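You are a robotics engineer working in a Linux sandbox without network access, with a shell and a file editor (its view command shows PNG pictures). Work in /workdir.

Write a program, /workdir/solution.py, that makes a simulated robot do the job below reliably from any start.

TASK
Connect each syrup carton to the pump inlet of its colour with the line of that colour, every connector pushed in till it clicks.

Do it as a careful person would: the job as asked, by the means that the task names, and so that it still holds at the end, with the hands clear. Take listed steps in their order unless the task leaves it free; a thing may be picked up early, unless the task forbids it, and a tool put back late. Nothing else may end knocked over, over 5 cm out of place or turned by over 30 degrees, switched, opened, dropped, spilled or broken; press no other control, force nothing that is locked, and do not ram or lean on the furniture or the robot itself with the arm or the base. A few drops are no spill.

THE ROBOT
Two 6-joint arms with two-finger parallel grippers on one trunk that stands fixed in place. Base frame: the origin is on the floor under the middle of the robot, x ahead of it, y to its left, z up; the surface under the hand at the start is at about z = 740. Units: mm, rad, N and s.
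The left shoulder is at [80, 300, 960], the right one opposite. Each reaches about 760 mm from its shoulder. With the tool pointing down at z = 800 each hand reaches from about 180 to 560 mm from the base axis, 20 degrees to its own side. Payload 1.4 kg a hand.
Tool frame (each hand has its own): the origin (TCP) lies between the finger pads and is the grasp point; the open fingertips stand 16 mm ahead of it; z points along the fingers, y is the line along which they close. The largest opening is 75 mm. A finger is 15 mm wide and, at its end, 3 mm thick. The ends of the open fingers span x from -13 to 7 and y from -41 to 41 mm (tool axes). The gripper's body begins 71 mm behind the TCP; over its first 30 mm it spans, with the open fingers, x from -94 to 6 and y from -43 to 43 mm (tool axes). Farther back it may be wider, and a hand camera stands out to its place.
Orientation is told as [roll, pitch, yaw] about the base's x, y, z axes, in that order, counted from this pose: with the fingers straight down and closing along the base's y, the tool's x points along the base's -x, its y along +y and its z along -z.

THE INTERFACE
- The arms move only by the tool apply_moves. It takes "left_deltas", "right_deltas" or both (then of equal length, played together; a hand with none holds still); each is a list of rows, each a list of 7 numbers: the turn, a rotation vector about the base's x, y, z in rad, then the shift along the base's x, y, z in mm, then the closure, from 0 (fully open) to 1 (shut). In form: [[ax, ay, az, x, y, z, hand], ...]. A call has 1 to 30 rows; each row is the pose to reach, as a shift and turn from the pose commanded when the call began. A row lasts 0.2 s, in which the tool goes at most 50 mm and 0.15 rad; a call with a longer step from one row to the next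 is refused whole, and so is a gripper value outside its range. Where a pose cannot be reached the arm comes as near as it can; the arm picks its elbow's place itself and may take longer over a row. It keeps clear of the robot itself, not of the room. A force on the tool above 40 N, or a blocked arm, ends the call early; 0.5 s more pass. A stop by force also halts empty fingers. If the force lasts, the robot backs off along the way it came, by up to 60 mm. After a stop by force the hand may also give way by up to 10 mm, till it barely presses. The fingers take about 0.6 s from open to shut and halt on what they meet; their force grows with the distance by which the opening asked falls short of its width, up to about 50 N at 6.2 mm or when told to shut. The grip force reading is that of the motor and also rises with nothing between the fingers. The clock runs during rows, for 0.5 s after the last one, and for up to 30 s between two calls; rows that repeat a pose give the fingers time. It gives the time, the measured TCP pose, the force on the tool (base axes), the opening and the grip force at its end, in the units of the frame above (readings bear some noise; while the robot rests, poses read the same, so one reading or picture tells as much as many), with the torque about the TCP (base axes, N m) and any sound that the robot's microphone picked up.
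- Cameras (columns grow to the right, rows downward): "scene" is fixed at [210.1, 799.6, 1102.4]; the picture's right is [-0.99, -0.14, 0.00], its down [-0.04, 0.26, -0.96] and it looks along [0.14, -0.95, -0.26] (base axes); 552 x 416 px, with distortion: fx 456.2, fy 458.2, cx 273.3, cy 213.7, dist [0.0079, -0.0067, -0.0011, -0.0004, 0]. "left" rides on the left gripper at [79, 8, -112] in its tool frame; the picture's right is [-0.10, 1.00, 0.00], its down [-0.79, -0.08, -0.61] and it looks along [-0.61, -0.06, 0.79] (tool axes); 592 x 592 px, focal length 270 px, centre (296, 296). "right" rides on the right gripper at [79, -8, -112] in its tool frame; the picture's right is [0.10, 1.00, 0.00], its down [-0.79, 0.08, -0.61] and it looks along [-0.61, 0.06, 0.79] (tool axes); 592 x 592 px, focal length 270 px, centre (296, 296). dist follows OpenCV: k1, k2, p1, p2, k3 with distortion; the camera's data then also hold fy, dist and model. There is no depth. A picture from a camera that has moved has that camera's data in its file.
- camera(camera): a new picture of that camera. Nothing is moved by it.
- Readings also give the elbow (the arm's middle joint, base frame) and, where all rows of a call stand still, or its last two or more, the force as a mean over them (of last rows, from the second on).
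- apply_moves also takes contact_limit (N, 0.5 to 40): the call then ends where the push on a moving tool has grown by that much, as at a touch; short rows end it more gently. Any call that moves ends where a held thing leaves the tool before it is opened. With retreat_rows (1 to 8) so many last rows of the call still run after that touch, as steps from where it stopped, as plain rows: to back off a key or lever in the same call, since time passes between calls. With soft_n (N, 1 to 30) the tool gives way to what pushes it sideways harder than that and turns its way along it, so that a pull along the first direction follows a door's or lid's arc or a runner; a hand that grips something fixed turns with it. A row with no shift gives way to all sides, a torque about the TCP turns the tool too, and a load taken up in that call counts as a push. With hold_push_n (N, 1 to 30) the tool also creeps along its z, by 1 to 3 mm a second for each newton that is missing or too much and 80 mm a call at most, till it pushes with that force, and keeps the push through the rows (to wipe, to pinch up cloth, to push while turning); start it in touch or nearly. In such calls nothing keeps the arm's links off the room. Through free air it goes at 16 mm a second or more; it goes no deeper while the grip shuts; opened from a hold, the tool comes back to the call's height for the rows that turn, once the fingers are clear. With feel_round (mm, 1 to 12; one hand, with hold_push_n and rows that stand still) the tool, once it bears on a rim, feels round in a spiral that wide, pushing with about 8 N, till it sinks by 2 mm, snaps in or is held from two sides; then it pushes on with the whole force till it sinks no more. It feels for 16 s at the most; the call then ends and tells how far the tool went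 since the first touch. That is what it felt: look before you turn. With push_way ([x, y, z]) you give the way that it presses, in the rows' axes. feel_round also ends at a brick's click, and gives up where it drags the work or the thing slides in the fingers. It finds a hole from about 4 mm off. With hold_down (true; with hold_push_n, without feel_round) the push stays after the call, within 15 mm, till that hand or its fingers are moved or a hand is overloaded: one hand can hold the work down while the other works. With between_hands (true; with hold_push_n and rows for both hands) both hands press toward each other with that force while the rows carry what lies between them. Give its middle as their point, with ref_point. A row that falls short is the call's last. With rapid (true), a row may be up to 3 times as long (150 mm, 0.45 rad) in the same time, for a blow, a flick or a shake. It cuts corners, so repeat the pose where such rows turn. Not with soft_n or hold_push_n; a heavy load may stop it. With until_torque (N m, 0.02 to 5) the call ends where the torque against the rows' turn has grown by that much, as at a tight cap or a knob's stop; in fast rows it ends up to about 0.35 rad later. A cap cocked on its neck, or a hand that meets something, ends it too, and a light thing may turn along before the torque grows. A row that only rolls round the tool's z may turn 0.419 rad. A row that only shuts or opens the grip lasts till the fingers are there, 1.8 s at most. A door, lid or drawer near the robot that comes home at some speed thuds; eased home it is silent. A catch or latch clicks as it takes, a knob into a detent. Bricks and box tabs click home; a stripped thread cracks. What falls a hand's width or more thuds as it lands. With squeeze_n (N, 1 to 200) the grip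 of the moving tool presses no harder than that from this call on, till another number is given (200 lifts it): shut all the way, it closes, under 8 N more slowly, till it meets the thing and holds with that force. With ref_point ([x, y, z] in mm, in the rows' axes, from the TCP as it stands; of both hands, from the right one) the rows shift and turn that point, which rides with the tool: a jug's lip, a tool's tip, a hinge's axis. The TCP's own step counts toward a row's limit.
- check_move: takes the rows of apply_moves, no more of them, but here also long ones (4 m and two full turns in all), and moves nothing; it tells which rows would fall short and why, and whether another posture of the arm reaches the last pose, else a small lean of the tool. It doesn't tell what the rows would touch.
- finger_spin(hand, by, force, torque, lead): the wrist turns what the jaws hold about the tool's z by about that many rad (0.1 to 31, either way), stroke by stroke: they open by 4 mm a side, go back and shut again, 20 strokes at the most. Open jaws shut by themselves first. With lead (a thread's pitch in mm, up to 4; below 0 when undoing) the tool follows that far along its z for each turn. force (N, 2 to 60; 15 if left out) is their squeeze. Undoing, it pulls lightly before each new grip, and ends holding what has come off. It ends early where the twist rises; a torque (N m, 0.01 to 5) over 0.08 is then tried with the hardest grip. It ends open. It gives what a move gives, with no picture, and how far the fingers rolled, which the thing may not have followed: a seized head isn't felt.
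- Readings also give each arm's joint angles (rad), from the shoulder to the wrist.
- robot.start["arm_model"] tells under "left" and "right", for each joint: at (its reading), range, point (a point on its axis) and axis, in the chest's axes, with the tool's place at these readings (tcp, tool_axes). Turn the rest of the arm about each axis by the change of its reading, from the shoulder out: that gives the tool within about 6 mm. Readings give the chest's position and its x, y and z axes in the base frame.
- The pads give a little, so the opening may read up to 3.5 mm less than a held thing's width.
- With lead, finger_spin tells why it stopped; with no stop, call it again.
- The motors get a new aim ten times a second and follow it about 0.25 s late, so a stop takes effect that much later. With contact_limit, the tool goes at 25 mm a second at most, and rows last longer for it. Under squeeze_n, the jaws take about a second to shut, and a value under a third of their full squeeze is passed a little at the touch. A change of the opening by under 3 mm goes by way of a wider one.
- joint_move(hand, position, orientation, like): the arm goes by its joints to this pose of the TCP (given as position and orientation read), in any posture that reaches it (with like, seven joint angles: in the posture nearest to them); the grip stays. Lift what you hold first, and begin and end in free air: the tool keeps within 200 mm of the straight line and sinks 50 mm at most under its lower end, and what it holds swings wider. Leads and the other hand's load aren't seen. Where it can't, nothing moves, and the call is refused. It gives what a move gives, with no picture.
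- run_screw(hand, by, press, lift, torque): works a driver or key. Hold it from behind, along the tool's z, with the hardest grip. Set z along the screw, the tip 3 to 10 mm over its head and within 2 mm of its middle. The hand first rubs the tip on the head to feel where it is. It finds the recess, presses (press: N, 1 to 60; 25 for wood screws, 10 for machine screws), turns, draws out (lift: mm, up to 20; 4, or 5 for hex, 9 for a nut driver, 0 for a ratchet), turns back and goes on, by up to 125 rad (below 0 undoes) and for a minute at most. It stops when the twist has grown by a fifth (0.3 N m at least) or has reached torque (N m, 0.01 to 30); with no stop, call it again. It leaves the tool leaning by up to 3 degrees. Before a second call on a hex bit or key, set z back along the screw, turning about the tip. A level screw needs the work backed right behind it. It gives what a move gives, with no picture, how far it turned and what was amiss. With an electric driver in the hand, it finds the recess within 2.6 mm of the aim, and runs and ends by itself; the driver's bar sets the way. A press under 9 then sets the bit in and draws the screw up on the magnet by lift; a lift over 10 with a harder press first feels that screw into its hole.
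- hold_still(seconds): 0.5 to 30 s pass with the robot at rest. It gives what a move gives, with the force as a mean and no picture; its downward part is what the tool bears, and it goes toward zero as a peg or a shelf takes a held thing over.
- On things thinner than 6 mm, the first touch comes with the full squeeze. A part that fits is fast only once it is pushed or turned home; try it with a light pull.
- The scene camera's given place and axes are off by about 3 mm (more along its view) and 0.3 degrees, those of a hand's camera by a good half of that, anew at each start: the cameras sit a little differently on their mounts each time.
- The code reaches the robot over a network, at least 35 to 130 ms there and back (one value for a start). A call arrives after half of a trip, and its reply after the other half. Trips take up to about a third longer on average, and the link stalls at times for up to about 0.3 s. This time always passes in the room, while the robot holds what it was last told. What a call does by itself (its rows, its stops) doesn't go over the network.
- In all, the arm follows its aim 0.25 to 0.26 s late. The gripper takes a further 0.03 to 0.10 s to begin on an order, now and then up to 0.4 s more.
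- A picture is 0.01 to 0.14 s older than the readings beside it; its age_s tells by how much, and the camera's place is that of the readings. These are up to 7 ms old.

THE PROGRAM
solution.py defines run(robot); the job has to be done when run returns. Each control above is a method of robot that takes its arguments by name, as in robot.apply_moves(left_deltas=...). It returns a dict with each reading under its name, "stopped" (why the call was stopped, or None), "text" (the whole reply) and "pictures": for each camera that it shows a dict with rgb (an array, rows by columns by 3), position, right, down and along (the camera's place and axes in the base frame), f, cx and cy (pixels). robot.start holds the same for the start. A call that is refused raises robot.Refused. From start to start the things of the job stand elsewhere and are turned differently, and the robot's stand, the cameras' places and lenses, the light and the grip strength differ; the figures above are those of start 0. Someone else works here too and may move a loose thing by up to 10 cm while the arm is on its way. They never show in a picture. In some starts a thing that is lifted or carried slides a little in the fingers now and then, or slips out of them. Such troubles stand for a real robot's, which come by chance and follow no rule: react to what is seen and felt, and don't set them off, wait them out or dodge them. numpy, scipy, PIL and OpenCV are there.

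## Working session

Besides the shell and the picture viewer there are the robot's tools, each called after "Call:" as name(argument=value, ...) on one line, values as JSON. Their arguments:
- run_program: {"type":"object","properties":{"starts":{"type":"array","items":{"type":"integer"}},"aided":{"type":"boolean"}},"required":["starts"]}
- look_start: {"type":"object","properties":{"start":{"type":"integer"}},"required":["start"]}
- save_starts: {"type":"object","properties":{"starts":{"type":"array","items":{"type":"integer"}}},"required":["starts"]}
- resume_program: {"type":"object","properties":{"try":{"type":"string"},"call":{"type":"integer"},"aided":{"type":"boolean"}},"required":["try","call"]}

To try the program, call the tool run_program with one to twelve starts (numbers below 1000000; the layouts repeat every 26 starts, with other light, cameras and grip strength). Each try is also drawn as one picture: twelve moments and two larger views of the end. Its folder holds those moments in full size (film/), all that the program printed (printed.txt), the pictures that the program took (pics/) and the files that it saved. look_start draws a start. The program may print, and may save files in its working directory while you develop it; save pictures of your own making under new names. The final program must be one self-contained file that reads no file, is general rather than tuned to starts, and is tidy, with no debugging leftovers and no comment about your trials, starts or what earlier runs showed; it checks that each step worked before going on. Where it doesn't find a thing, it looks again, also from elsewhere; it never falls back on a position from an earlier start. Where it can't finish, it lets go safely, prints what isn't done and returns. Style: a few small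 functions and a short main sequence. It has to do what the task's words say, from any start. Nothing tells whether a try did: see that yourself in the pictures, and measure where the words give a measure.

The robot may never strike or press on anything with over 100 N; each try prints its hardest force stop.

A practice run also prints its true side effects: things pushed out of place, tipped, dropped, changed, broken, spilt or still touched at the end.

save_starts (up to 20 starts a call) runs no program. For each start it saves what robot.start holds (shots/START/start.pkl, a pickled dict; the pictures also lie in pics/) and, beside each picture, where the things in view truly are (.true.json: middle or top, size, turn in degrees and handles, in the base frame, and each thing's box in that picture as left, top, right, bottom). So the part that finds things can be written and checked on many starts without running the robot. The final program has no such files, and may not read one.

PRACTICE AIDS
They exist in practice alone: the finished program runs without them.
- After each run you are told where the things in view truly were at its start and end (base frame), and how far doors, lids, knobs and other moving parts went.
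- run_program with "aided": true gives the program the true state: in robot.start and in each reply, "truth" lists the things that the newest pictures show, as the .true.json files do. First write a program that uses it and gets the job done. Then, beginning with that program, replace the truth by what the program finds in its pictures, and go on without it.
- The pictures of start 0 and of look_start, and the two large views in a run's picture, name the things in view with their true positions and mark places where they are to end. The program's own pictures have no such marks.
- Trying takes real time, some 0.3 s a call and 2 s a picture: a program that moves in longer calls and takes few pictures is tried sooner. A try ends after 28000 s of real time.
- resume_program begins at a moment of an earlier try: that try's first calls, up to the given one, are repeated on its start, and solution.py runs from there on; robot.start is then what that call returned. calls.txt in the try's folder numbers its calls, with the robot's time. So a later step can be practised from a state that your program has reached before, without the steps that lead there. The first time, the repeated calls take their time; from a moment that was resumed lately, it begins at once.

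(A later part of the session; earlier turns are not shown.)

```bash
cd /workdir; cat dev/p3_job.py
```

```text
# ---------------------------------------------------------------- looking about

GAP = 36.0                      # opening with which a connector is taken and let go
CARRY = TABLE + 100             # height at which a held connector clears the plugged ones
HANG = TABLE + 390              # height at which a line hangs clear of the counter
AHEAD = np.array([1.0, 0.0, 0.0])
HAND = np.array([[x, side * y, z] for side in (-1, 1)       # corners of the fingers, the gripper's body and its camera
                 for x, y, z in ((-13, 22, 16), (-94, 43, -71), (-94, 43, -101), (105, 35, -112))])


def far_end(key):
    """The port at the other end of the line."""
    return key[0], 'pump' if key[1] == 'carton' else 'carton'


def span(world, key):
    """How far a port is to the left of its far end."""
    return world.port(key).p[1] - world.port(far_end(key)).p[1]


def front(world, y=None):
    """The x of the foremost face, near y or anywhere."""
    ports = [world.port(key) for key in PORTS[4:] if world.sightings[key]]
    return min([world.face()] + [port.p[0] - 50 * abs(np.sin(port.heading)) for port in ports
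                                 if y is None or abs(port.p[1] - y) < 55])


def drawn_back(world, pose, height):
    """The pose at a safe height and distance from the cartons and the pump."""
    reach = max(pose.points(HAND)[:, 0]) + 45 - front(world)
    return pose.shifted([-max(reach, 0), 0, max(height - pose.p[2], 0)])


def travel(arm, goal):
    """Moves the empty hand over the lines."""
    start = arm.pose
    if np.linalg.norm((goal - start)[:3]) > 15:
        stops = [drawn_back(arm.world, pose, TABLE + 130) for pose in (start, goal)]
        arm.go(*[stop for stop, end in zip(stops, (start, goal)) if np.linalg.norm(stop.p - end.p) > 5], goal)


def park(arm):
    travel(arm, Pose([300, arm.sign * 400, 1000], hand_axes(0, 0.3)))


def call_up(arms, arm):
    """Clears the way for one arm."""
    for other in arms:
        if other is not arm and not other.held:
            park(other)
    return arm


def nearest(arms, y):
    """The free arm that is nearest to y, with the way cleared for it."""
    return call_up(arms, max((arm for arm in arms if not arm.held), key=lambda arm: arm.sign * y))


def look_from(arm, x, y, z=TABLE + 150, tilt=0.5):
    """Looks from about that place, without stretching the arm far across."""
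    x = max(min(x, front(arm.world) - 95), 315)
    heading = 0.5 * np.arctan2(y - arm.sign * 300, 500)
    y = arm.sign * max(arm.sign * y, 300 - np.sqrt(485 ** 2 - (x - 80) ** 2))
    travel(arm, Pose([x, y, z], hand_axes(heading, tilt)))
    return arm.look()


def survey(arms):
    """Finds the ports, and with them how each arm's readings are off."""
    world = arms[0].world
    for arm in arms:
        call_up(arms, arm)
        for x, y, z, heading, tilt in ((330, 230, 950, 0, 0.45), (350, -20, 880, 0.3, 0.65), (380, 150, 830, -0.3, TILT)):
            arm.go(Pose([x, arm.sign * y, z], hand_axes(arm.sign * heading, tilt)))
            arm.look()
    for y in (300, -300, 100, -100, 420, -420, 200, -200, 0):
        if not all(world.sightings.values()):
            look_from(nearest(arms, y), 380, y, TABLE + 120, 0.65)
    log('ports', [(key[0][:3] + key[1][0], world.port(key).p[:2].round().tolist(), round(np.degrees(world.port(key).heading)), world.sightings[key]) for key in PORTS])  #D
    if not all(world.sightings.values()):
        raise Setback('not all the ports were found')


def loose_ends(view, colour, world):
    """The loose connectors of a colour in a picture, each with a mark for how well it was seen."""
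    found = find_connectors(view, colour, world.face())
    log('  found', colour, [(c.p[:2].round().tolist(), round(np.degrees(c.heading)), round(float(q), 2)) for c, q in found])  #D
    return [(pose, quality - max(0, np.linalg.norm(pose.p - view.pose.p) - 270) / 300) for pose, quality in found
            if pose.p[0] < front(world, pose.p[1]) - 7 and abs(pose.p[1] - world.middle()) < 440]


def find_ends(arms, colour):
    """Finds the loose connectors of a line; gives them from right to left."""
    world = arms[0].world
    wanted, y = 2 - sum(key[0] == colour for key in world.plugged), world.lines.get(colour, world.middle())
    seen, spot, closer = [], (world.face() - 130, y), 0
    shifts = [-90, 90, -220, 220, -380, 380, -540, 540]
    while spot:
        seen += loose_ends(look_from(nearest(arms, spot[1]), *spot), colour, world)
        ends = []
        for pose, mark in sorted(seen, key=lambda item: -item[1]):
            if len(ends) < wanted and all(np.linalg.norm(pose.p - other.p) > 16 for other, _ in ends):
                ends.append((pose, mark))
        if ends and min(mark for _, mark in ends) < 0.7 and closer < 2:
            doubtful = min(ends, key=lambda item: item[1])[0]
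            spot, closer = (doubtful.p[0] - 25, doubtful.p[1] + (25, -45)[closer]), closer + 1
        elif len(ends) < wanted and shifts and (not ends or len(shifts) > 4):
            spot = (345, np.clip(y + shifts.pop(0), -480, 480))
        else:
            spot = None
    if not ends:
        raise DeadEnd(f'no loose {colour} connector was found')
    world.lines[colour] = np.mean([pose.p[1] for pose, _ in ends])
    left = level(np.clip(np.mean([pose.heading for pose, _ in ends]), -0.8, 0.8))[:, 1]
    return sorted((pose for pose, _ in ends), key=lambda pose: pose.points([-90, 0, 0]) @ left)


def inspect(arms):
    """Looks at all the ports; one that shows its open mouth is not plugged."""
    world = arms[0].world
    for group in np.split(np.argsort([world.port(key).p[1] for key in PORTS]), [2, 6]):
        y = np.mean([world.port(PORTS[k]).p[1] for k in group])
        arm = nearest(arms, y)
        arm.closure = 0.0
        view = look_from(arm, world.face() - 130, y, TABLE + 170)
        for key in (PORTS[k] for k in group):
            if find_hole(view, world.port(key), key[0]):
                log('OPEN', key)  #D
                world.plugged.discard(key)


# ---------------------------------------------------------------- handling the cartons and the lines

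def square(arms, key):
    """Slides a carton that stands forward or askew back against the rail, which takes the push of plugging."""
    world, hand = arms[0].world, Pose([-21, 0, 15], hand_axes(0, 0.95))
    for _ in range(2):
        port = world.port(key)
        if port.p[0] > world.face() - 4 and abs(port.heading) < 0.04:
            return
        arm = nearest(arms, port.p[1])
        arm.closure = 0.25
        home = Pose([world.face(), port.p[1] + 70 * np.sin(port.heading), PORT_Z], NEUTRAL)
        travel(arm, (port @ hand).shifted(-30 * AHEAD))
        arm.go((port @ hand).shifted(-3 * AHEAD), step=10, learn=False)
        path = between(port @ hand, (home @ hand).shifted(3 * AHEAD), 4)
        forces = [8] + [15] * len(path) + [17, 19, 19, 19, 19, 6, 6]
        arm.press([port @ hand] + path + path[-1:] * 7, np.outer(forces, AHEAD), np.array([-10, 0, 16]))
        log('  squared', dg(arm.pose - home @ hand), state(arm))  #D
        world.place(key, home)
        arm.go(arm.pose.shifted(-30 * AHEAD), step=15, learn=False)
        look_from(arm, world.face() - 110, home.p[1], TABLE + 130, 0.6)
        log('square', key, port.p[:2] - [world.face(), 0], round(np.degrees(port.heading), 1), '->', world.port(key).p[:2] - [world.face(), 0], round(np.degrees(world.port(key).heading), 1), [(t['centre'], t['yaw'] + 90) for t in arm.robot.truth or [] if 'carton' in t['name'] and abs(t['centre'][1] - home.p[1]) < 40])  #D


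def grasp_pose(connector, up, tilt):
    """The hand's pose that has the fingertips beside a connector lying on the counter."""
    heading = connector.heading if tilt > 0 else wrap(2 * connector.heading) / 2
    ahead, below = 21.5 * np.sin(tilt), 16 * np.cos(tilt) + max(7 * np.sin(tilt), -13 * np.sin(tilt)) + 1.2
    place = connector.p - level(heading)[:, 0] * ahead
    return Pose([*place[:2], TABLE + below + up], hand_axes(heading, tilt))


def can_stand(arm, pose):
    """Whether the hand can come down to a pose on the counter, clear of the cartons and the pump."""
    return (all(x < front(arm.world, y) - 6 for x, y, _ in pose.points(HAND))
            and all(arm.room(pose.shifted(UP * up)) > 0.06 for up in (0, 60)))


def touch_down(arm, pose):
    path = arm.route(pose, step=8)
    arm.follow(path, learn=False)
    arm.send([path[-1] + arm.trail(arm.way) + arm.lean(-UP, np.array([7, 0, 16]))] * 2)


def carry(arm, *poses):
    """Moves a held connector stage by stage; goes back a stage and gives up if its line is caught."""
    for pose in poses:
        for stage in between(arm.pose, pose, 110, 1.0):
            before = arm.pose
            if np.linalg.norm((stage - before)[:3]) > 10:
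                arm.go(stage, step=25)
                log('   carry', (arm.pose.p - stage.p), stage.p)  #D
            if np.linalg.norm(arm.pose.p - stage.p) > 20:
                arm.go(before, step=25)
                raise Setback(f'the {arm.colour} line is caught')


def detour(world, connector):
    """How far to the side the hand must come down, so as to slide in under a plugged hose and not straddle it."""
    gaps = [world.port(key).p[1] - connector.p[1] for key in world.plugged]
    gap = min(gaps, key=abs, default=np.inf)
    if abs(gap) > 50:
        return np.zeros(3)
    return np.array([0, gap + 56 * np.sign(-90 * np.sin(connector.heading) - gap), 0])


def pick(arm, connector, colour, tilt):
    """Takes a connector up from the counter."""
    arm.closure, aside = 1 - GAP / 75, detour(arm.world, connector)
    travel(arm, grasp_pose(connector, 60, tilt).shifted(aside))
    closer, quality = fit_connector([arm.look()], colour, connector, np.array([6, 6, 1.0, 0.1, 0.04, 0.15]))
    log('  prefit', closer.p - connector.p, round(np.degrees(closer.heading - connector.heading)), round(quality, 2))  #D
    if quality < 0.25:
        raise Setback(f'the {colour} connector is not where it was seen')
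    if quality > 0.6:
        connector = closer
    low = grasp_pose(connector, 25, tilt)
    if aside.any():
        arm.go(low.shifted(aside), low, step=12)
        log('  slid in', aside, dg(arm.pose - low))  #D
    arm.settle(low, -UP, 2.5)
    touch_down(arm, grasp_pose(connector, -1, tilt))
    arm.grip(0)
    tool = arm.pose
    log('  shut', dg(tool - grasp_pose(connector, 0, tilt)), state(arm))  #D
    if not 13.5 < arm.reading('opening') < 19:
        arm.grip(GAP)
        arm.go(low, low.shifted(aside), low.shifted(aside + UP * 40), step=20)
        raise Setback(f'the {colour} connector was not gripped')
    skew = np.arctan2(-tool.R[0, 1], tool.R[1, 1]) - connector.heading
    axes = level(connector.heading + wrap(2 * skew) / 2)
    place = tool.p + axes[:, 0] * ((connector.p - tool.p) @ axes[:, 0])
    arm.held, arm.colour = tool.inverse() @ Pose([*place[:2], TABLE + FLAT], axes), colour
    arm.entry = place[1] + aside[1]
    arm.go(low, low.shifted(aside), drawn_back(arm.world, low.shifted(aside), CARRY), step=15)


def let_go(arm):
    arm.held = None
    arm.grip(GAP)
    tool = arm.pose
    arm.go(tool.shifted(UP * 20 - 18 * tool.R[:, 2]), drawn_back(arm.world, tool, CARRY + 20), step=20)


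def put_down(arm, y):
    """Lays the held connector on the counter at y, pointing as nearly at the ports as the arm allows."""
    heading = (arm.pose @ arm.held).heading
    tools = [Pose([front(arm.world) - back, y, TABLE + FLAT], level(share * heading)) @ arm.held.inverse()
             for share in (0, 0.3, 0.6, 1) for back in (80, 110, 150)]
    tool = next((tool for tool in tools if can_stand(arm, tool)), tools[0])
    arm.go(drawn_back(arm.world, arm.pose, CARRY), tool.shifted(UP * 70), tool.shifted(UP * 20), step=30)
    touch_down(arm, tool)
    arm.world.lines[arm.colour] = y
    let_go(arm)


def grasps(arms, connector, y):
    """The free arms and tilts of the hand with which a connector can be taken, best first for going on to y."""
    free = sorted((arm for arm in arms if not arm.held), key=lambda arm: -arm.sign * y)
    choices = [(arm, tilt) for tilt in (TILT, 0.5, 0.25, 0.0, -0.3) for arm in free
               if can_stand(arm, grasp_pose(connector, 0, tilt))]
    if not choices:
        raise DeadEnd('a connector is out of reach')
    return choices


def end_for(world, key, ends):
    """Which of a line's loose connectors goes to a port, so that the line does not cross itself."""
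    return ends[-1 if span(world, key) > 0 else 0]


def fetch(arms, key, ends=None):
    """Picks up the connector for a port, with an arm that reaches both; lays it better first if none does."""
    world = arms[0].world
    for _ in range(4):
        connector = end_for(world, key, ends or find_ends(arms, key[0]))
        square(arms, key)
        port, ends = world.port(key), None
        choices = grasps(arms, connector, port.p[1])
        fit = [(arm, tilt) for arm, tilt in choices
               if tilt == TILT and arm.room(Pose(port.points([-20, 0, 9]), hand_axes(0))) > 0.15]
        arm, tilt = (fit or choices)[0]
        log('fetch', key, arm.side, round(tilt, 2), bool(fit), connector.p - [world.face(), world.middle(), 0], round(np.degrees(connector.heading)))  #D
        pick(call_up(arms, arm), connector, key[0], tilt)
        if fit:
            return arm
        put_down(arm, connector.p[1] + np.clip(port.p[1] - connector.p[1], -60, 60) * (tilt == TILT))
    raise Setback(f'the {key[0]} connector could not be laid within reach')


def hang(arm, y):
    """Lifts the held line clear of the counter and takes it to y."""
    start = arm.pose.p[1]
    stops = ((start, TABLE + 210), (arm.sign * max(arm.sign * start, 50), HANG), (y, HANG))
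    arm.go(*[Pose([410, y, z], hand_axes(0)) for y, z in stops], step=25)


def land(arm, free, held):
    """Lowers a hanging line so that its free end comes to lie at one y; the hand ends at the other."""
    x, y = front(arm.world), free + 45 * np.sign(held - free)
    arm.go(Pose([x - 20, y, HANG], hand_axes(0)), step=20)
    stops = ((x - 20, y, HANG - 60), (x - 50, (y + held) / 2, TABLE + 220), (x - 105, held, TABLE + 120))
    arm.go(*[Pose(stop, hand_axes(0)) for stop in stops], step=25)
    arm.world.lines[arm.colour] = free


# ---------------------------------------------------------------- plugging in

# Where the tip is aimed in turn, in mm toward the arm's own side and up: on touching, it slides the other way.
SPOTS = [(0.0, 1.3), (0.0, -0.8), (1.8, 2.5), (-2.0, 1.5), (0.0, -3.0), (0.0, 5.0)]
# The ever harder pushes: force in N, and how far the connector is waggled, in rad.
PUSHES = [(19, 0.0), (27, 0.0), (30, 0.035), (33, 0.05)]


def tip_in(arm, port):
    """The place of the held connector's tip in a port's axes."""
    return (port.inverse() @ arm.pose @ arm.held).points([TIP, 0, 0])


def presenting(arm, port, tip, skew=0.0):
    """The hand's pose that has the connector in line with a port, its tip at that place in the port's axes."""
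    tilt = np.arctan2(arm.held.R[2, 0], -arm.held.R[2, 2])
    excess = tilt - np.clip(tilt, TILT - 0.03, TILT + 0.04)
    return port @ Pose(tip, turn([0, excess, skew])) @ Pose([-TIP, 0, 0], NEUTRAL) @ arm.held.inverse()


def look_at_held(arm):
    """Takes a picture and notes how the connector now sits in the fingers."""
    view = arm.look()
    connector, clarity = fit_held(view, view.tool @ arm.held)
    log('  held', dg(connector - view.tool @ arm.held), round(clarity, 2), [d['key'][0][:3] + d['key'][1][0] for d in view.discs])  #D
    if clarity > 0.55:
        arm.held = view.tool.inverse() @ connector


def sight_port(arm, key):
    """Carries the connector before its port and looks at the mouth through the fingers; gives the port's pose."""
    world = arm.world
    long, second = abs(span(world, key)) > 200, far_end(key) in world.plugged
    side = np.sign(span(world, key)) * (1 if long and not second else -1)
    way = CARRY + 50 * (long and second)
    for aside, height in ((45, CARRY), (60, CARRY), (20, CARRY + 40)):
        over = presenting(arm, world.port(key), [-40, side * aside, 0])
        if abs(over.p[1] - arm.pose.p[1]) > 70:
            carry(arm, drawn_back(world, arm.pose, way), drawn_back(world, over, way))
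        carry(arm, drawn_back(world, over, height))
        look_at_held(arm)
        port = world.port(key)
        peek = presenting(arm, port, [-28, -2.5 * arm.sign, -14])
        arm.go(drawn_back(world, peek, CARRY), peek.shifted(-8 * port.R[:, 0]), step=20)
        if arm.settle(peek, port.R[:, 0], 3) > 6:
            raise Setback(f'the {arm.colour} line holds the hand back')
        view = arm.look()
        port = find_hole(view, world.port(key), key[0])
        log('  hole', port and port.p - world.port(key).p, world.port(key).p, round(np.degrees(world.port(key).heading), 1))  #D
        if port:
            return arm.pose @ view.tool.inverse() @ port
    raise Setback(f'the {key[0]} port of the {key[1]} was not seen')


def touch_port(arm, port, spot):
    """Sets the tip lightly against the port."""
    aim = [(arm.sign * 300 - port.p[1]) / 300 + arm.sign * (spot[0] + 0.4), spot[1]]
    if arm.settle(presenting(arm, port, [-7, *aim]), port.R[:, 0], 1.0) > 4:
        raise Setback(f'the {arm.colour} line holds the hand back')
    for depth in (3, 7, 11, 15):
        arm.follow(arm.route(presenting(arm, port, [depth, *aim]), step=2.5), learn=False)
        log('  at face', tip_in(arm, port))  #D
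        if tip_in(arm, port)[0] < depth - 2:
            return
    arm.go(presenting(arm, port, [-15, *aim]), step=8, learn=False)
    raise Setback(f'the {arm.colour} connector does not reach its port')


def push(arm, port, forces, lead, waggle=0.0):
    """Pushes the tip along a port with one force after the other; gives how far it went."""
    start = tip_in(arm, port)
    poses = [presenting(arm, port, start + lead * AHEAD, waggle * (force > 20) * (-1) ** (k // 2)) for k, force in enumerate(forces)]
    forces = [port.R @ [force, 0, 0.005 * force * max(force - 18, 0)] for force in forces]
    arm.press(poses, forces, arm.held.points([TIP, 0, 0]))
    log('  push', round(max(np.array(forces)[:, 0])), tip_in(arm, port), dg(arm.pose - presenting(arm, port, [0, 0, 0]))[3:], arm.reading('contact_force'))  #D
    return tip_in(arm, port)[0] - start[0]


def push_home(arm, port, inside=False):
    """Pushes ever harder till the connector clicks; gives up early if the tip has not sunk in."""
    arm.clicked, sunk = False, 0.0
    for force, waggle in PUSHES:
        sunk += push(arm, port, [force - 10, force - 5] + [force] * (7 if waggle else 4) + [8, 7], 2.5, waggle)
        if arm.clicked or (force > 20 and sunk < 5.5 and not inside):
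            break
    push(arm, port, (0, 0), -2)
    return arm.clicked


def withdraw(arm, port):
    """Draws the tip back too lightly to drag a carton along; tells whether it came free."""
    for _ in range(4):
        push(arm, port, (-3, -5, -5, -5), -4)
        if tip_in(arm, port)[0] < -6:
            arm.go(presenting(arm, port, [min(tip_in(arm, port)[0] - 8, -15), 0, 0]), step=8, learn=False)
            return True
    return False


def regrip(arm, port):
    """Lets a connector that is jammed in its port right itself, and takes it again."""
    pose = presenting(arm, port, [tip_in(arm, port)[0] - 1, 0, 0])
    arm.grip(GAP)
    arm.settle(pose, port.R[:, 0], 1.5)
    arm.grip(0)


def plug(arm, key):
    """Pushes the held connector into its port till it clicks, and lets go."""
    world = arm.world
    for spot in SPOTS:
        port = sight_port(arm, key)
        touch_port(arm, port, spot)
        if not push_home(arm, port):
            log('MISS', key, tru(arm.robot, key[0] + ' connector'))  #D
            if withdraw(arm, port):
                continue
            for _ in range(3):
                if not arm.clicked:
                    log('REGRIP')  #D
                    regrip(arm, port)
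                    push_home(arm, port, inside=True)
        world.place(key, Pose((arm.pose @ arm.held).points([HALF - 3, 0, 0]), port.R))
        world.plugged.add(key)
        world.lines[key[0]] = port.p[1] - 90 * np.sign(span(world, key))
        if not arm.clicked:
            world.jammed.add(key)
        let_go(arm)
        log('PLUGGED', key, arm.clicked, arm.reply['t'], tru(arm.robot, key[0] + ' connector'))  #D
        return
    raise Setback(f'the {key[0]} connector did not go into the {key[1]}')


# ---------------------------------------------------------------- the job

def attempt(arms, colour, step, tries=4):
    """Runs a step; after a setback lays down what is held of that line and begins afresh."""
    for _ in range(tries):
        try:
            return step()
        except Setback as setback:
            print(setback)
            log('SETBACK', setback)  #D
            if isinstance(setback, DeadEnd):
                return
        for arm in arms:
            if arm.held and arm.colour == colour:
                release(arm)


def release(arm):
    """Lays down the connector, if the hand still has it."""
    try:
        if arm.reading('opening') >= 10:
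            tethered = any(colour == arm.colour for colour, _ in arm.world.plugged)
            put_down(arm, arm.entry if tethered else arm.pose.p[1])
    except Setback as setback:
        print(setback)
    if arm.held:
        let_go(arm)


def connect(arms, key):
    if key not in arms[0].world.plugged:
        attempt(arms, key[0], lambda: plug(fetch(arms, key), key))


def connect_outer(arms, key):
    """Plugs an outer carton; its line is first drawn outward from among the others if it lies far in."""
    world = arms[0].world
    y, out = world.port(key).p[1], np.sign(span(world, key))
    ends = find_ends(arms, key[0])
    log('outer', key, [(end.p[:2] - [world.face(), world.middle()], round(np.degrees(end.heading))) for end in ends])  #D
    arm = fetch(arms, key, ends)
    if min(out * (end.p[1] - y) for end in ends) < -90:
        carry(arm, Pose([front(world) - 75, y + out * 85, CARRY], hand_axes(0)))
        log('dragged', tru(arm.robot, key[0] + ' connector'))  #D
    plug(arm, key)


def lay_aside(arms, key):
    """Moves an outer line's free end outward if it lies where the inner line will be."""
    world = arms[0].world
    y, out = world.port(key).p[1], np.sign(span(world, key))
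    connector = end_for(world, far_end(key), find_ends(arms, key[0]))
    log('aside', key, connector.p[:2] - [world.face(), world.middle()], round(np.degrees(connector.heading)))  #D
    if out * (y - connector.p[1]) > 130:
        arm, tilt = grasps(arms, connector, y)[0]
        pick(call_up(arms, arm), connector, key[0], tilt)
        put_down(arm, y - out * 70)


def swap_order(arms, keys):
    """Which of two lines is lifted: one that needs both arms to get at, else the one that lies on top."""
    world, ranks = arms[0].world, {}
    view = look_from(nearest(arms, world.middle()), world.face() - 170, world.middle(), TABLE + 230, 0.35)
    for key, other in (keys, keys[::-1]):
        connector = end_for(world, key, find_ends(arms, key[0]))
        easy = can_stand(arms[int(span(world, key) < 0)], grasp_pose(connector, 0, TILT))
        cuts = [pieces(view, key[0], other[0], connector.points([-back, 0, 0]), reach) for back, reach in ((45, 55), (110, 130))]
        ranks[key] = easy, sum(max(count, 1) for count in cuts)
        log('rank', key, easy, cuts)  #D
    return sorted(keys, key=ranks.get)


def swap(arms, keys):
    """Two lines lie before each other's cartons: one hangs in a hand while the other goes across."""
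    world = arms[0].world
    if world.plugged & set(keys):
        return
    lifted, dragged = swap_order(arms, keys)
    y, out = world.port(lifted).p[1], np.sign(span(world, lifted))
    arm = fetch(arms, lifted)
    hang(arm, y + out * 90)
    log('hang', state(arm))  #D
    connect(arms, dragged)
    land(call_up(arms, arm), y - out * 95, y)
    log('landed', tru(arm.robot, lifted[0] + ' connector'))  #D
    plug(arm, lifted)


def connect_all(arms):
    """The outer cartons first, then the inner lines, and last the outer lines over them to the pump."""
    world = arms[0].world
    cartons = sorted(PORTS[4:], key=lambda key: world.port(key).p[1])
    outer, inner = cartons[::-3], cartons[1:3] if world.middle() < 0 else cartons[2:0:-1]
    world.lines = {key[0]: world.middle() + y for key, y in zip(cartons, (-240, 80, -70, 230))}
    for key in cartons[::-1]:
        square(arms, key)
    for key in outer[::-1]:
        attempt(arms, key[0], lambda: connect_outer(arms, key))
        attempt(arms, key[0], lambda: lay_aside(arms, key))
    save('s1', arms)  #D
    attempt(arms, inner[0][0], lambda: swap(arms, inner))
    for key in inner:
        connect(arms, key)
        connect(arms, far_end(key))
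    save('s2', arms)  #D
    for key in outer:
        connect(arms, far_end(key))


def run(robot):
    robot = Rec(robot)  #D
    world = Map()
    arms = [Arm(robot, side, world) for side in ('left', 'right')]
    arms[0].partner, arms[1].partner = arms[::-1]
    try:
        survey(arms)
        connect_all(arms)
        for _ in range(2):
            inspect(arms)
            if len(world.plugged) == len(PORTS):
                break
            for key in PORTS[::-1]:
                connect(arms, key)
    except (Setback, robot.Refused) as setback:
        print(setback)
    for arm in arms:
        if arm.held:
            release(arm)
        park(arm)
    missing = [f'{colour} line to the {owner}' for colour, owner in PORTS if (colour, owner) not in world.plugged - world.jammed]
    print('Not done: ' + ', '.join(missing) if missing else 'All eight connectors clicked in.')
```

```bash
cd /workdir; cat dev/p2_arm.py; cat dev/hook.py dev/tail.py dev/sum.sh
```

```text
# ---------------------------------------------------------------- the arms

TILT = np.radians(48)           # the hand leans forward: its body clears the cartons, its camera the counter
STIFFNESS = np.array([80, 80, 80, 10, 10, 10]) * 1e3    # of each joint, N mm per rad
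FRICTION = np.array([9, 28, 20, 19, 19, 14]) * 1e-3     # by how much a moving joint trails its command, rad
STAND = 200.0                   # the least x at which a hand's camera is clear of the robot's stand


class Setback(Exception):
    """A step did not work."""


class DeadEnd(Setback):
    """A step did not work, and will not until something has changed."""


def hand_axes(heading, tilt=TILT):
    return level(heading) @ turn([0, -tilt, 0]) @ DOWN


def read_pose(reply, side):
    axes = Rotation.from_euler('xyz', reply[side + '_orientation']).as_matrix() @ DOWN
    return Pose(reply[side + '_position'], axes)


def between(start, end, step=40.0, swing=0.12):
    """Evenly spaced poses after start, up to end."""
    twist = end - start
    count = int(max(1, np.ceil(np.linalg.norm(twist[:3]) / step), np.ceil(np.linalg.norm(twist[3:]) / swing)))
    return [start + twist * k / count for k in range(1, count + 1)]


class Arm:
    """One arm, moved and read in the frame of the map."""

    def __init__(self, robot, side, world):
        self.robot, self.side, self.world = robot, side, world
        self.sign = 1 if side == 'left' else -1
        self.chain, self.reply = Chain(robot.start, side), robot.start
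        self.aim = read_pose(robot.start, side)
        self.mount = self.aim.inverse() @ camera_pose(robot.start['pictures'][side])
        self.lag, self.way = np.array([-FRICTION, FRICTION]), np.zeros(6)
        self.closure, self.white, self.clicked = 0.0, None, False
        self.held, self.colour = None, None     # pose in the tool's axes and colour of the connector in the hand
        self.entry, self.partner = 0.0, None    # the y at which the hand came down for that connector; the other arm

    def reading(self, name):
        return np.array(self.reply[f'{self.side}_{name}'])

    @property
    def joints(self):
        return self.reading('joint angles')[JOINTS]

    def error(self, joints):
        return self.chain.faults(joints) @ self.world.mean[self.world.slot(self.side)]

    @property
    def pose(self):
        return self.chain.forward(self.joints)[0] + self.error(self.joints)

    def joints_for(self, pose, near=None):
        joints = self.joints if near is None else near
        for _ in range(3):
            joints = self.chain.solve(pose + -self.error(joints), joints)
        return joints

    def room(self, pose):
        """How far, in rad, the joints stay from their stops at a pose; below zero if it is out of reach."""
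        joints = self.chain.home
        for point in between(self.chain.tool, pose, 120, 0.4):
            joints = self.chain.solve(point, joints)
        joints = self.joints_for(pose, joints)
        tool = self.chain.forward(joints)[0]
        if np.linalg.norm(tool + self.error(joints) - pose) > 1 or (tool @ self.mount).p[0] < STAND:
            return -1.0
        return min((joints - self.chain.limits[:, 0]).min(), (self.chain.limits[:, 1] - joints).min())

    def note(self, reply, aim):
        """Keeps a move's reply; a stop sets the commanded pose of both arms to the measured one."""
        self.aim = aim
        self.clicked |= bool(re.search(r'heard:.*(snap|click)', reply['text']))
        for arm in (self, self.partner):
            arm.reply = reply
            if reply['stopped']:
                arm.aim = read_pose(reply, arm.side)

    def send(self, commands):
        """Commands the joint angles row by row; gives False if the robot stopped early or fell short."""
        aims = []
        for joints in commands:
            aims += between(aims[-1] if aims else self.aim, self.chain.forward(joints)[0], 48, 0.145)
        for first in range(0, len(aims), 30):
            rows = [[*map(float, np.roll(aim - self.aim, 3)), self.closure] for aim in aims[first:first + 30]]
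            self.note(self.robot.apply_moves(**{self.side + '_deltas': rows}), aims[first + len(rows) - 1])
            stopped, short = self.reply['stopped'], 'out of reach' in self.reply['text']
            if short and not stopped:
                self.realign()
            if self.held and self.reading('opening') < 10:
                raise Setback(f'the {self.colour} connector slipped out of the {self.side} hand')
            if stopped or short:
                return False
        return True

    def realign(self):
        """After a move that fell short the commanded pose is unknown: commands one nearby outright."""
        here = self.aim = read_pose(self.reply, self.side)
        for shift in ([10, 0, 25], [0, self.sign * 25, 10], [-10, 0, -5]):
            try:
                reply = self.robot.joint_move(
                    hand=self.side, position=(here.p + shift).tolist(), like=self.reading('joint angles').tolist(),
                    orientation=Rotation.from_matrix(here.R @ DOWN).as_euler('xyz').tolist())
                return self.note(reply, here.shifted(shift))
            except self.robot.Refused:
                continue

    def trail(self, way):
        """By how much the joints trail their command while each moves that way, from -1 to 1."""
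        return self.lag.mean(0) + way * (self.lag[1] - self.lag[0]) / 2

    def lean(self, force, point):
        """The change of command by which a point of the tool presses with that force."""
        tool, jacobian = self.chain.forward(self.joints)
        return jacobian.T @ np.r_[force, np.cross(tool.R @ point, force)] / STIFFNESS

    def press(self, poses, forces, point):
        """Commands pose after pose, with a point of the tool pressing with force after force."""
        self.send([self.joints_for(pose) + self.trail(0) + self.lean(force, point) for pose, force in zip(poses, forces)])

    def follow(self, path, learn=True):
        """Leads the joints along a path, making up for their friction, and learns that friction."""
        commands, runs, last = [], np.zeros(6), self.joints
        for joints in path:
            step, last = joints - last, joints
            self.way = np.clip(self.way + step / 0.002, -1, 1)
            runs = np.where(runs * step < 0, step, runs + step)
            commands.append(joints + self.trail(self.way))
        arrived = self.send(commands + commands[-1:])
        if arrived and learn:
            for joint in np.nonzero(np.abs(runs) > 0.012)[0]:
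                self.lag[int(runs[joint] > 0), joint] += 0.6 * np.clip(last[joint] - self.joints[joint], -0.015, 0.015)
            self.lag = np.clip(self.lag, np.outer([-3, -0.7], FRICTION), np.outer([0.7, 3], FRICTION))
        return arrived

    def route(self, *poses, step=40.0):
        path, start = [self.joints], self.pose
        for pose in poses:
            for point in between(start, pose, step):
                path.append(self.joints_for(point, path[-1]))
            start = pose
        return path[1:]

    def go(self, *poses, step=40.0, learn=True):
        return self.follow(self.route(*poses, step=step), learn)

    def settle(self, pose, onward, tolerance):
        """Comes to rest in line with a pose, by short run-ups of all joints in the onward direction; gives the miss."""
        joints = self.joints_for(pose)
        run_up = 0.02 * np.sign(self.joints_for(pose.shifted(onward), joints) - joints)
        path = self.route(pose)[:-1]
        for _ in range(4):
            self.follow(path + [joints - run_up, joints - run_up, joints - run_up / 2, joints])
            log('   settle', dg(self.pose - pose))  #D
            path, miss = [], np.linalg.norm(np.cross(self.pose.p - pose.p, onward))
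            if miss < tolerance:
                break
        return miss

    def grip(self, opening):
        self.closure = float(np.clip(1 - opening / 75, 0, 1))
        self.note(self.robot.apply_moves(**{self.side + '_deltas': [[0, 0, 0, 0, 0, 0, self.closure]] * 2}), self.aim)

    def look(self):
        """Takes a picture, improves the map with the ports in it, and gives it as a View."""
        picture = self.robot.camera(camera=self.side)['pictures'][self.side]
        tool, joints = self.chain.forward(self.joints)[0], self.joints
        view = View(picture, self.pose @ self.mount, self.white)
        if self.white is None:
            self.white = view.white
        view.discs = find_discs(view, self.world.face())
        view.pose = self.world.observe(self.side, self.chain.faults(joints), tool, self.mount, view.discs)
        view.tool = view.pose @ self.mount.inverse()
        seen(self, view, picture)  #D
        return view


# ---- dev hooks
import pickle, time
np.set_printoptions(precision=1,suppress=True,linewidth=220)
LOG=[]; OUT=open('dev.txt','w')
def log(*a): print(f'[{Rec.n}]',*a,file=OUT,flush=True)
class Rec:
    n=0
    def __init__(s,robot):
        s.robot=robot; s.start=robot.start; s.Refused=robot.Refused; s.truth=robot.start.get('truth'); LOG.append((0,'start',{},{k:v for k,v in robot.start.items() if k!='pictures'}))
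    def __getattr__(s,name):
        def call(**kw):
            Rec.n+=1
            r=getattr(s.robot,name)(**kw)
            if r.get('truth'): s.truth=r['truth']
            LOG.append((Rec.n,name,kw,{k:v for k,v in r.items() if k!='pictures'}))
            extra=[l for l in r['text'].split('\n') if not l.startswith(('t:','left_','right_','chest','left joints','right joints','truth','stops so far','stopped in'))]
            if name!='camera' and name!='check_move' and (extra or r['stopped']): log('  >>',name,r['stopped'],extra)
            return r
        return call
def dump(): pickle.dump(LOG,open('log.pkl','wb'))
def dg(t): return np.r_[t[:3],np.degrees(t[3:])]
def state(arm): return f"t={arm.reply['t']:.0f} p={arm.pose.p} F={arm.reading('contact_force')} op={arm.reading('opening')}"
def tru(robot,name): return [(t['centre'],t['yaw']-90,t['tilt']) for t in (robot.truth or []) if t['name']==name]
def _mod():
    import sys,types; m=types.ModuleType(Pose.__module__); m.__dict__.update(globals()); sys.modules[Pose.__module__]=m
def save(name,arms,**more):
    _mod(); rb=arms[0].robot
    for a in arms: a.robot=None; a.reply={k:v for k,v in a.reply.items() if k!='pictures'}
    pickle.dump(dict(n=Rec.n,arms=arms,**more),open(name+'.pkl','wb')); log('saved',name)
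    for a in arms: a.robot=rb
def load(path,robot):
    _mod(); d=pickle.load(open(path,'rb'))
    for a in d['arms']: a.robot=robot
    return d
VIEWS=[]
def seen(arm,view,picture):
    VIEWS.append(dict(n=Rec.n,side=arm.side,rgb=picture['rgb'],f=picture['f'],cx=picture['cx'],cy=picture['cy'],p=view.pose.p,R=view.pose.R,tp=view.tool.p,tR=view.tool.R,white=view.white,truth=arm.robot.truth,opening=float(arm.reading('opening')),face=arm.world.face(),held=None if getattr(arm,'held',None) is None else (arm.held.p,arm.held.R),colour=getattr(arm,'colour',None)))
    cv2.imwrite(f'v{Rec.n:03d}.jpg',picture['rgb'][...,::-1],[1,92]) if False else None
_dump=dump
def dump():
    _dump()
    for v in VIEWS: v['rgb']=cv2.imencode('.png',v['rgb'])[1]
    pickle.dump(VIEWS,open('views.pkl','wb'))
def rewind(run,state,call,robot):
    d=load(f'/workdir/runs/{run}/{state}.pkl',robot); L=pickle.load(open(f'/workdir/runs/{run}/log.pkl','rb'))
    for a in d['arms']:
        s=a.side; a.aim=read_pose(L[0][3],s)
        for n,name,kw,r in L[1:call+1]:
            if name=='apply_moves' and s+'_deltas' in kw:
                a.aim=read_pose(r,s) if r['stopped'] else a.aim+np.roll(np.array(kw[s+'_deltas'][-1][:6]),3); a.closure=kw[s+'_deltas'][-1][6]
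            if name=='apply_moves':
                a.reply=r
                if r['stopped']: a.aim=read_pose(r,s)
    return d['arms']
_run=run
def run(robot):
    try: _run(robot)
    except Exception:
        import traceback; log(traceback.format_exc()); raise
    finally: dump()
#!/bin/bash
# short summary of runs: sum.sh 018
cd /workdir; for d in runs/$1_*; do echo "== $d plugged=$(grep -c PLUGGED $d/dev.txt) laps=$(grep -c ' laps' $d/dev.txt) fetch=$(grep -c '] fetch' $d/dev.txt) last=$(tail -1 $d/dev.txt | cut -c1-6)"; grep -E "MISS|SETBACK|Error|Setback|>>" $d/dev.txt | grep -v "None \['heard: snap'\]" | cut -c1-${2:-150} | head -${3:-8}; done
```

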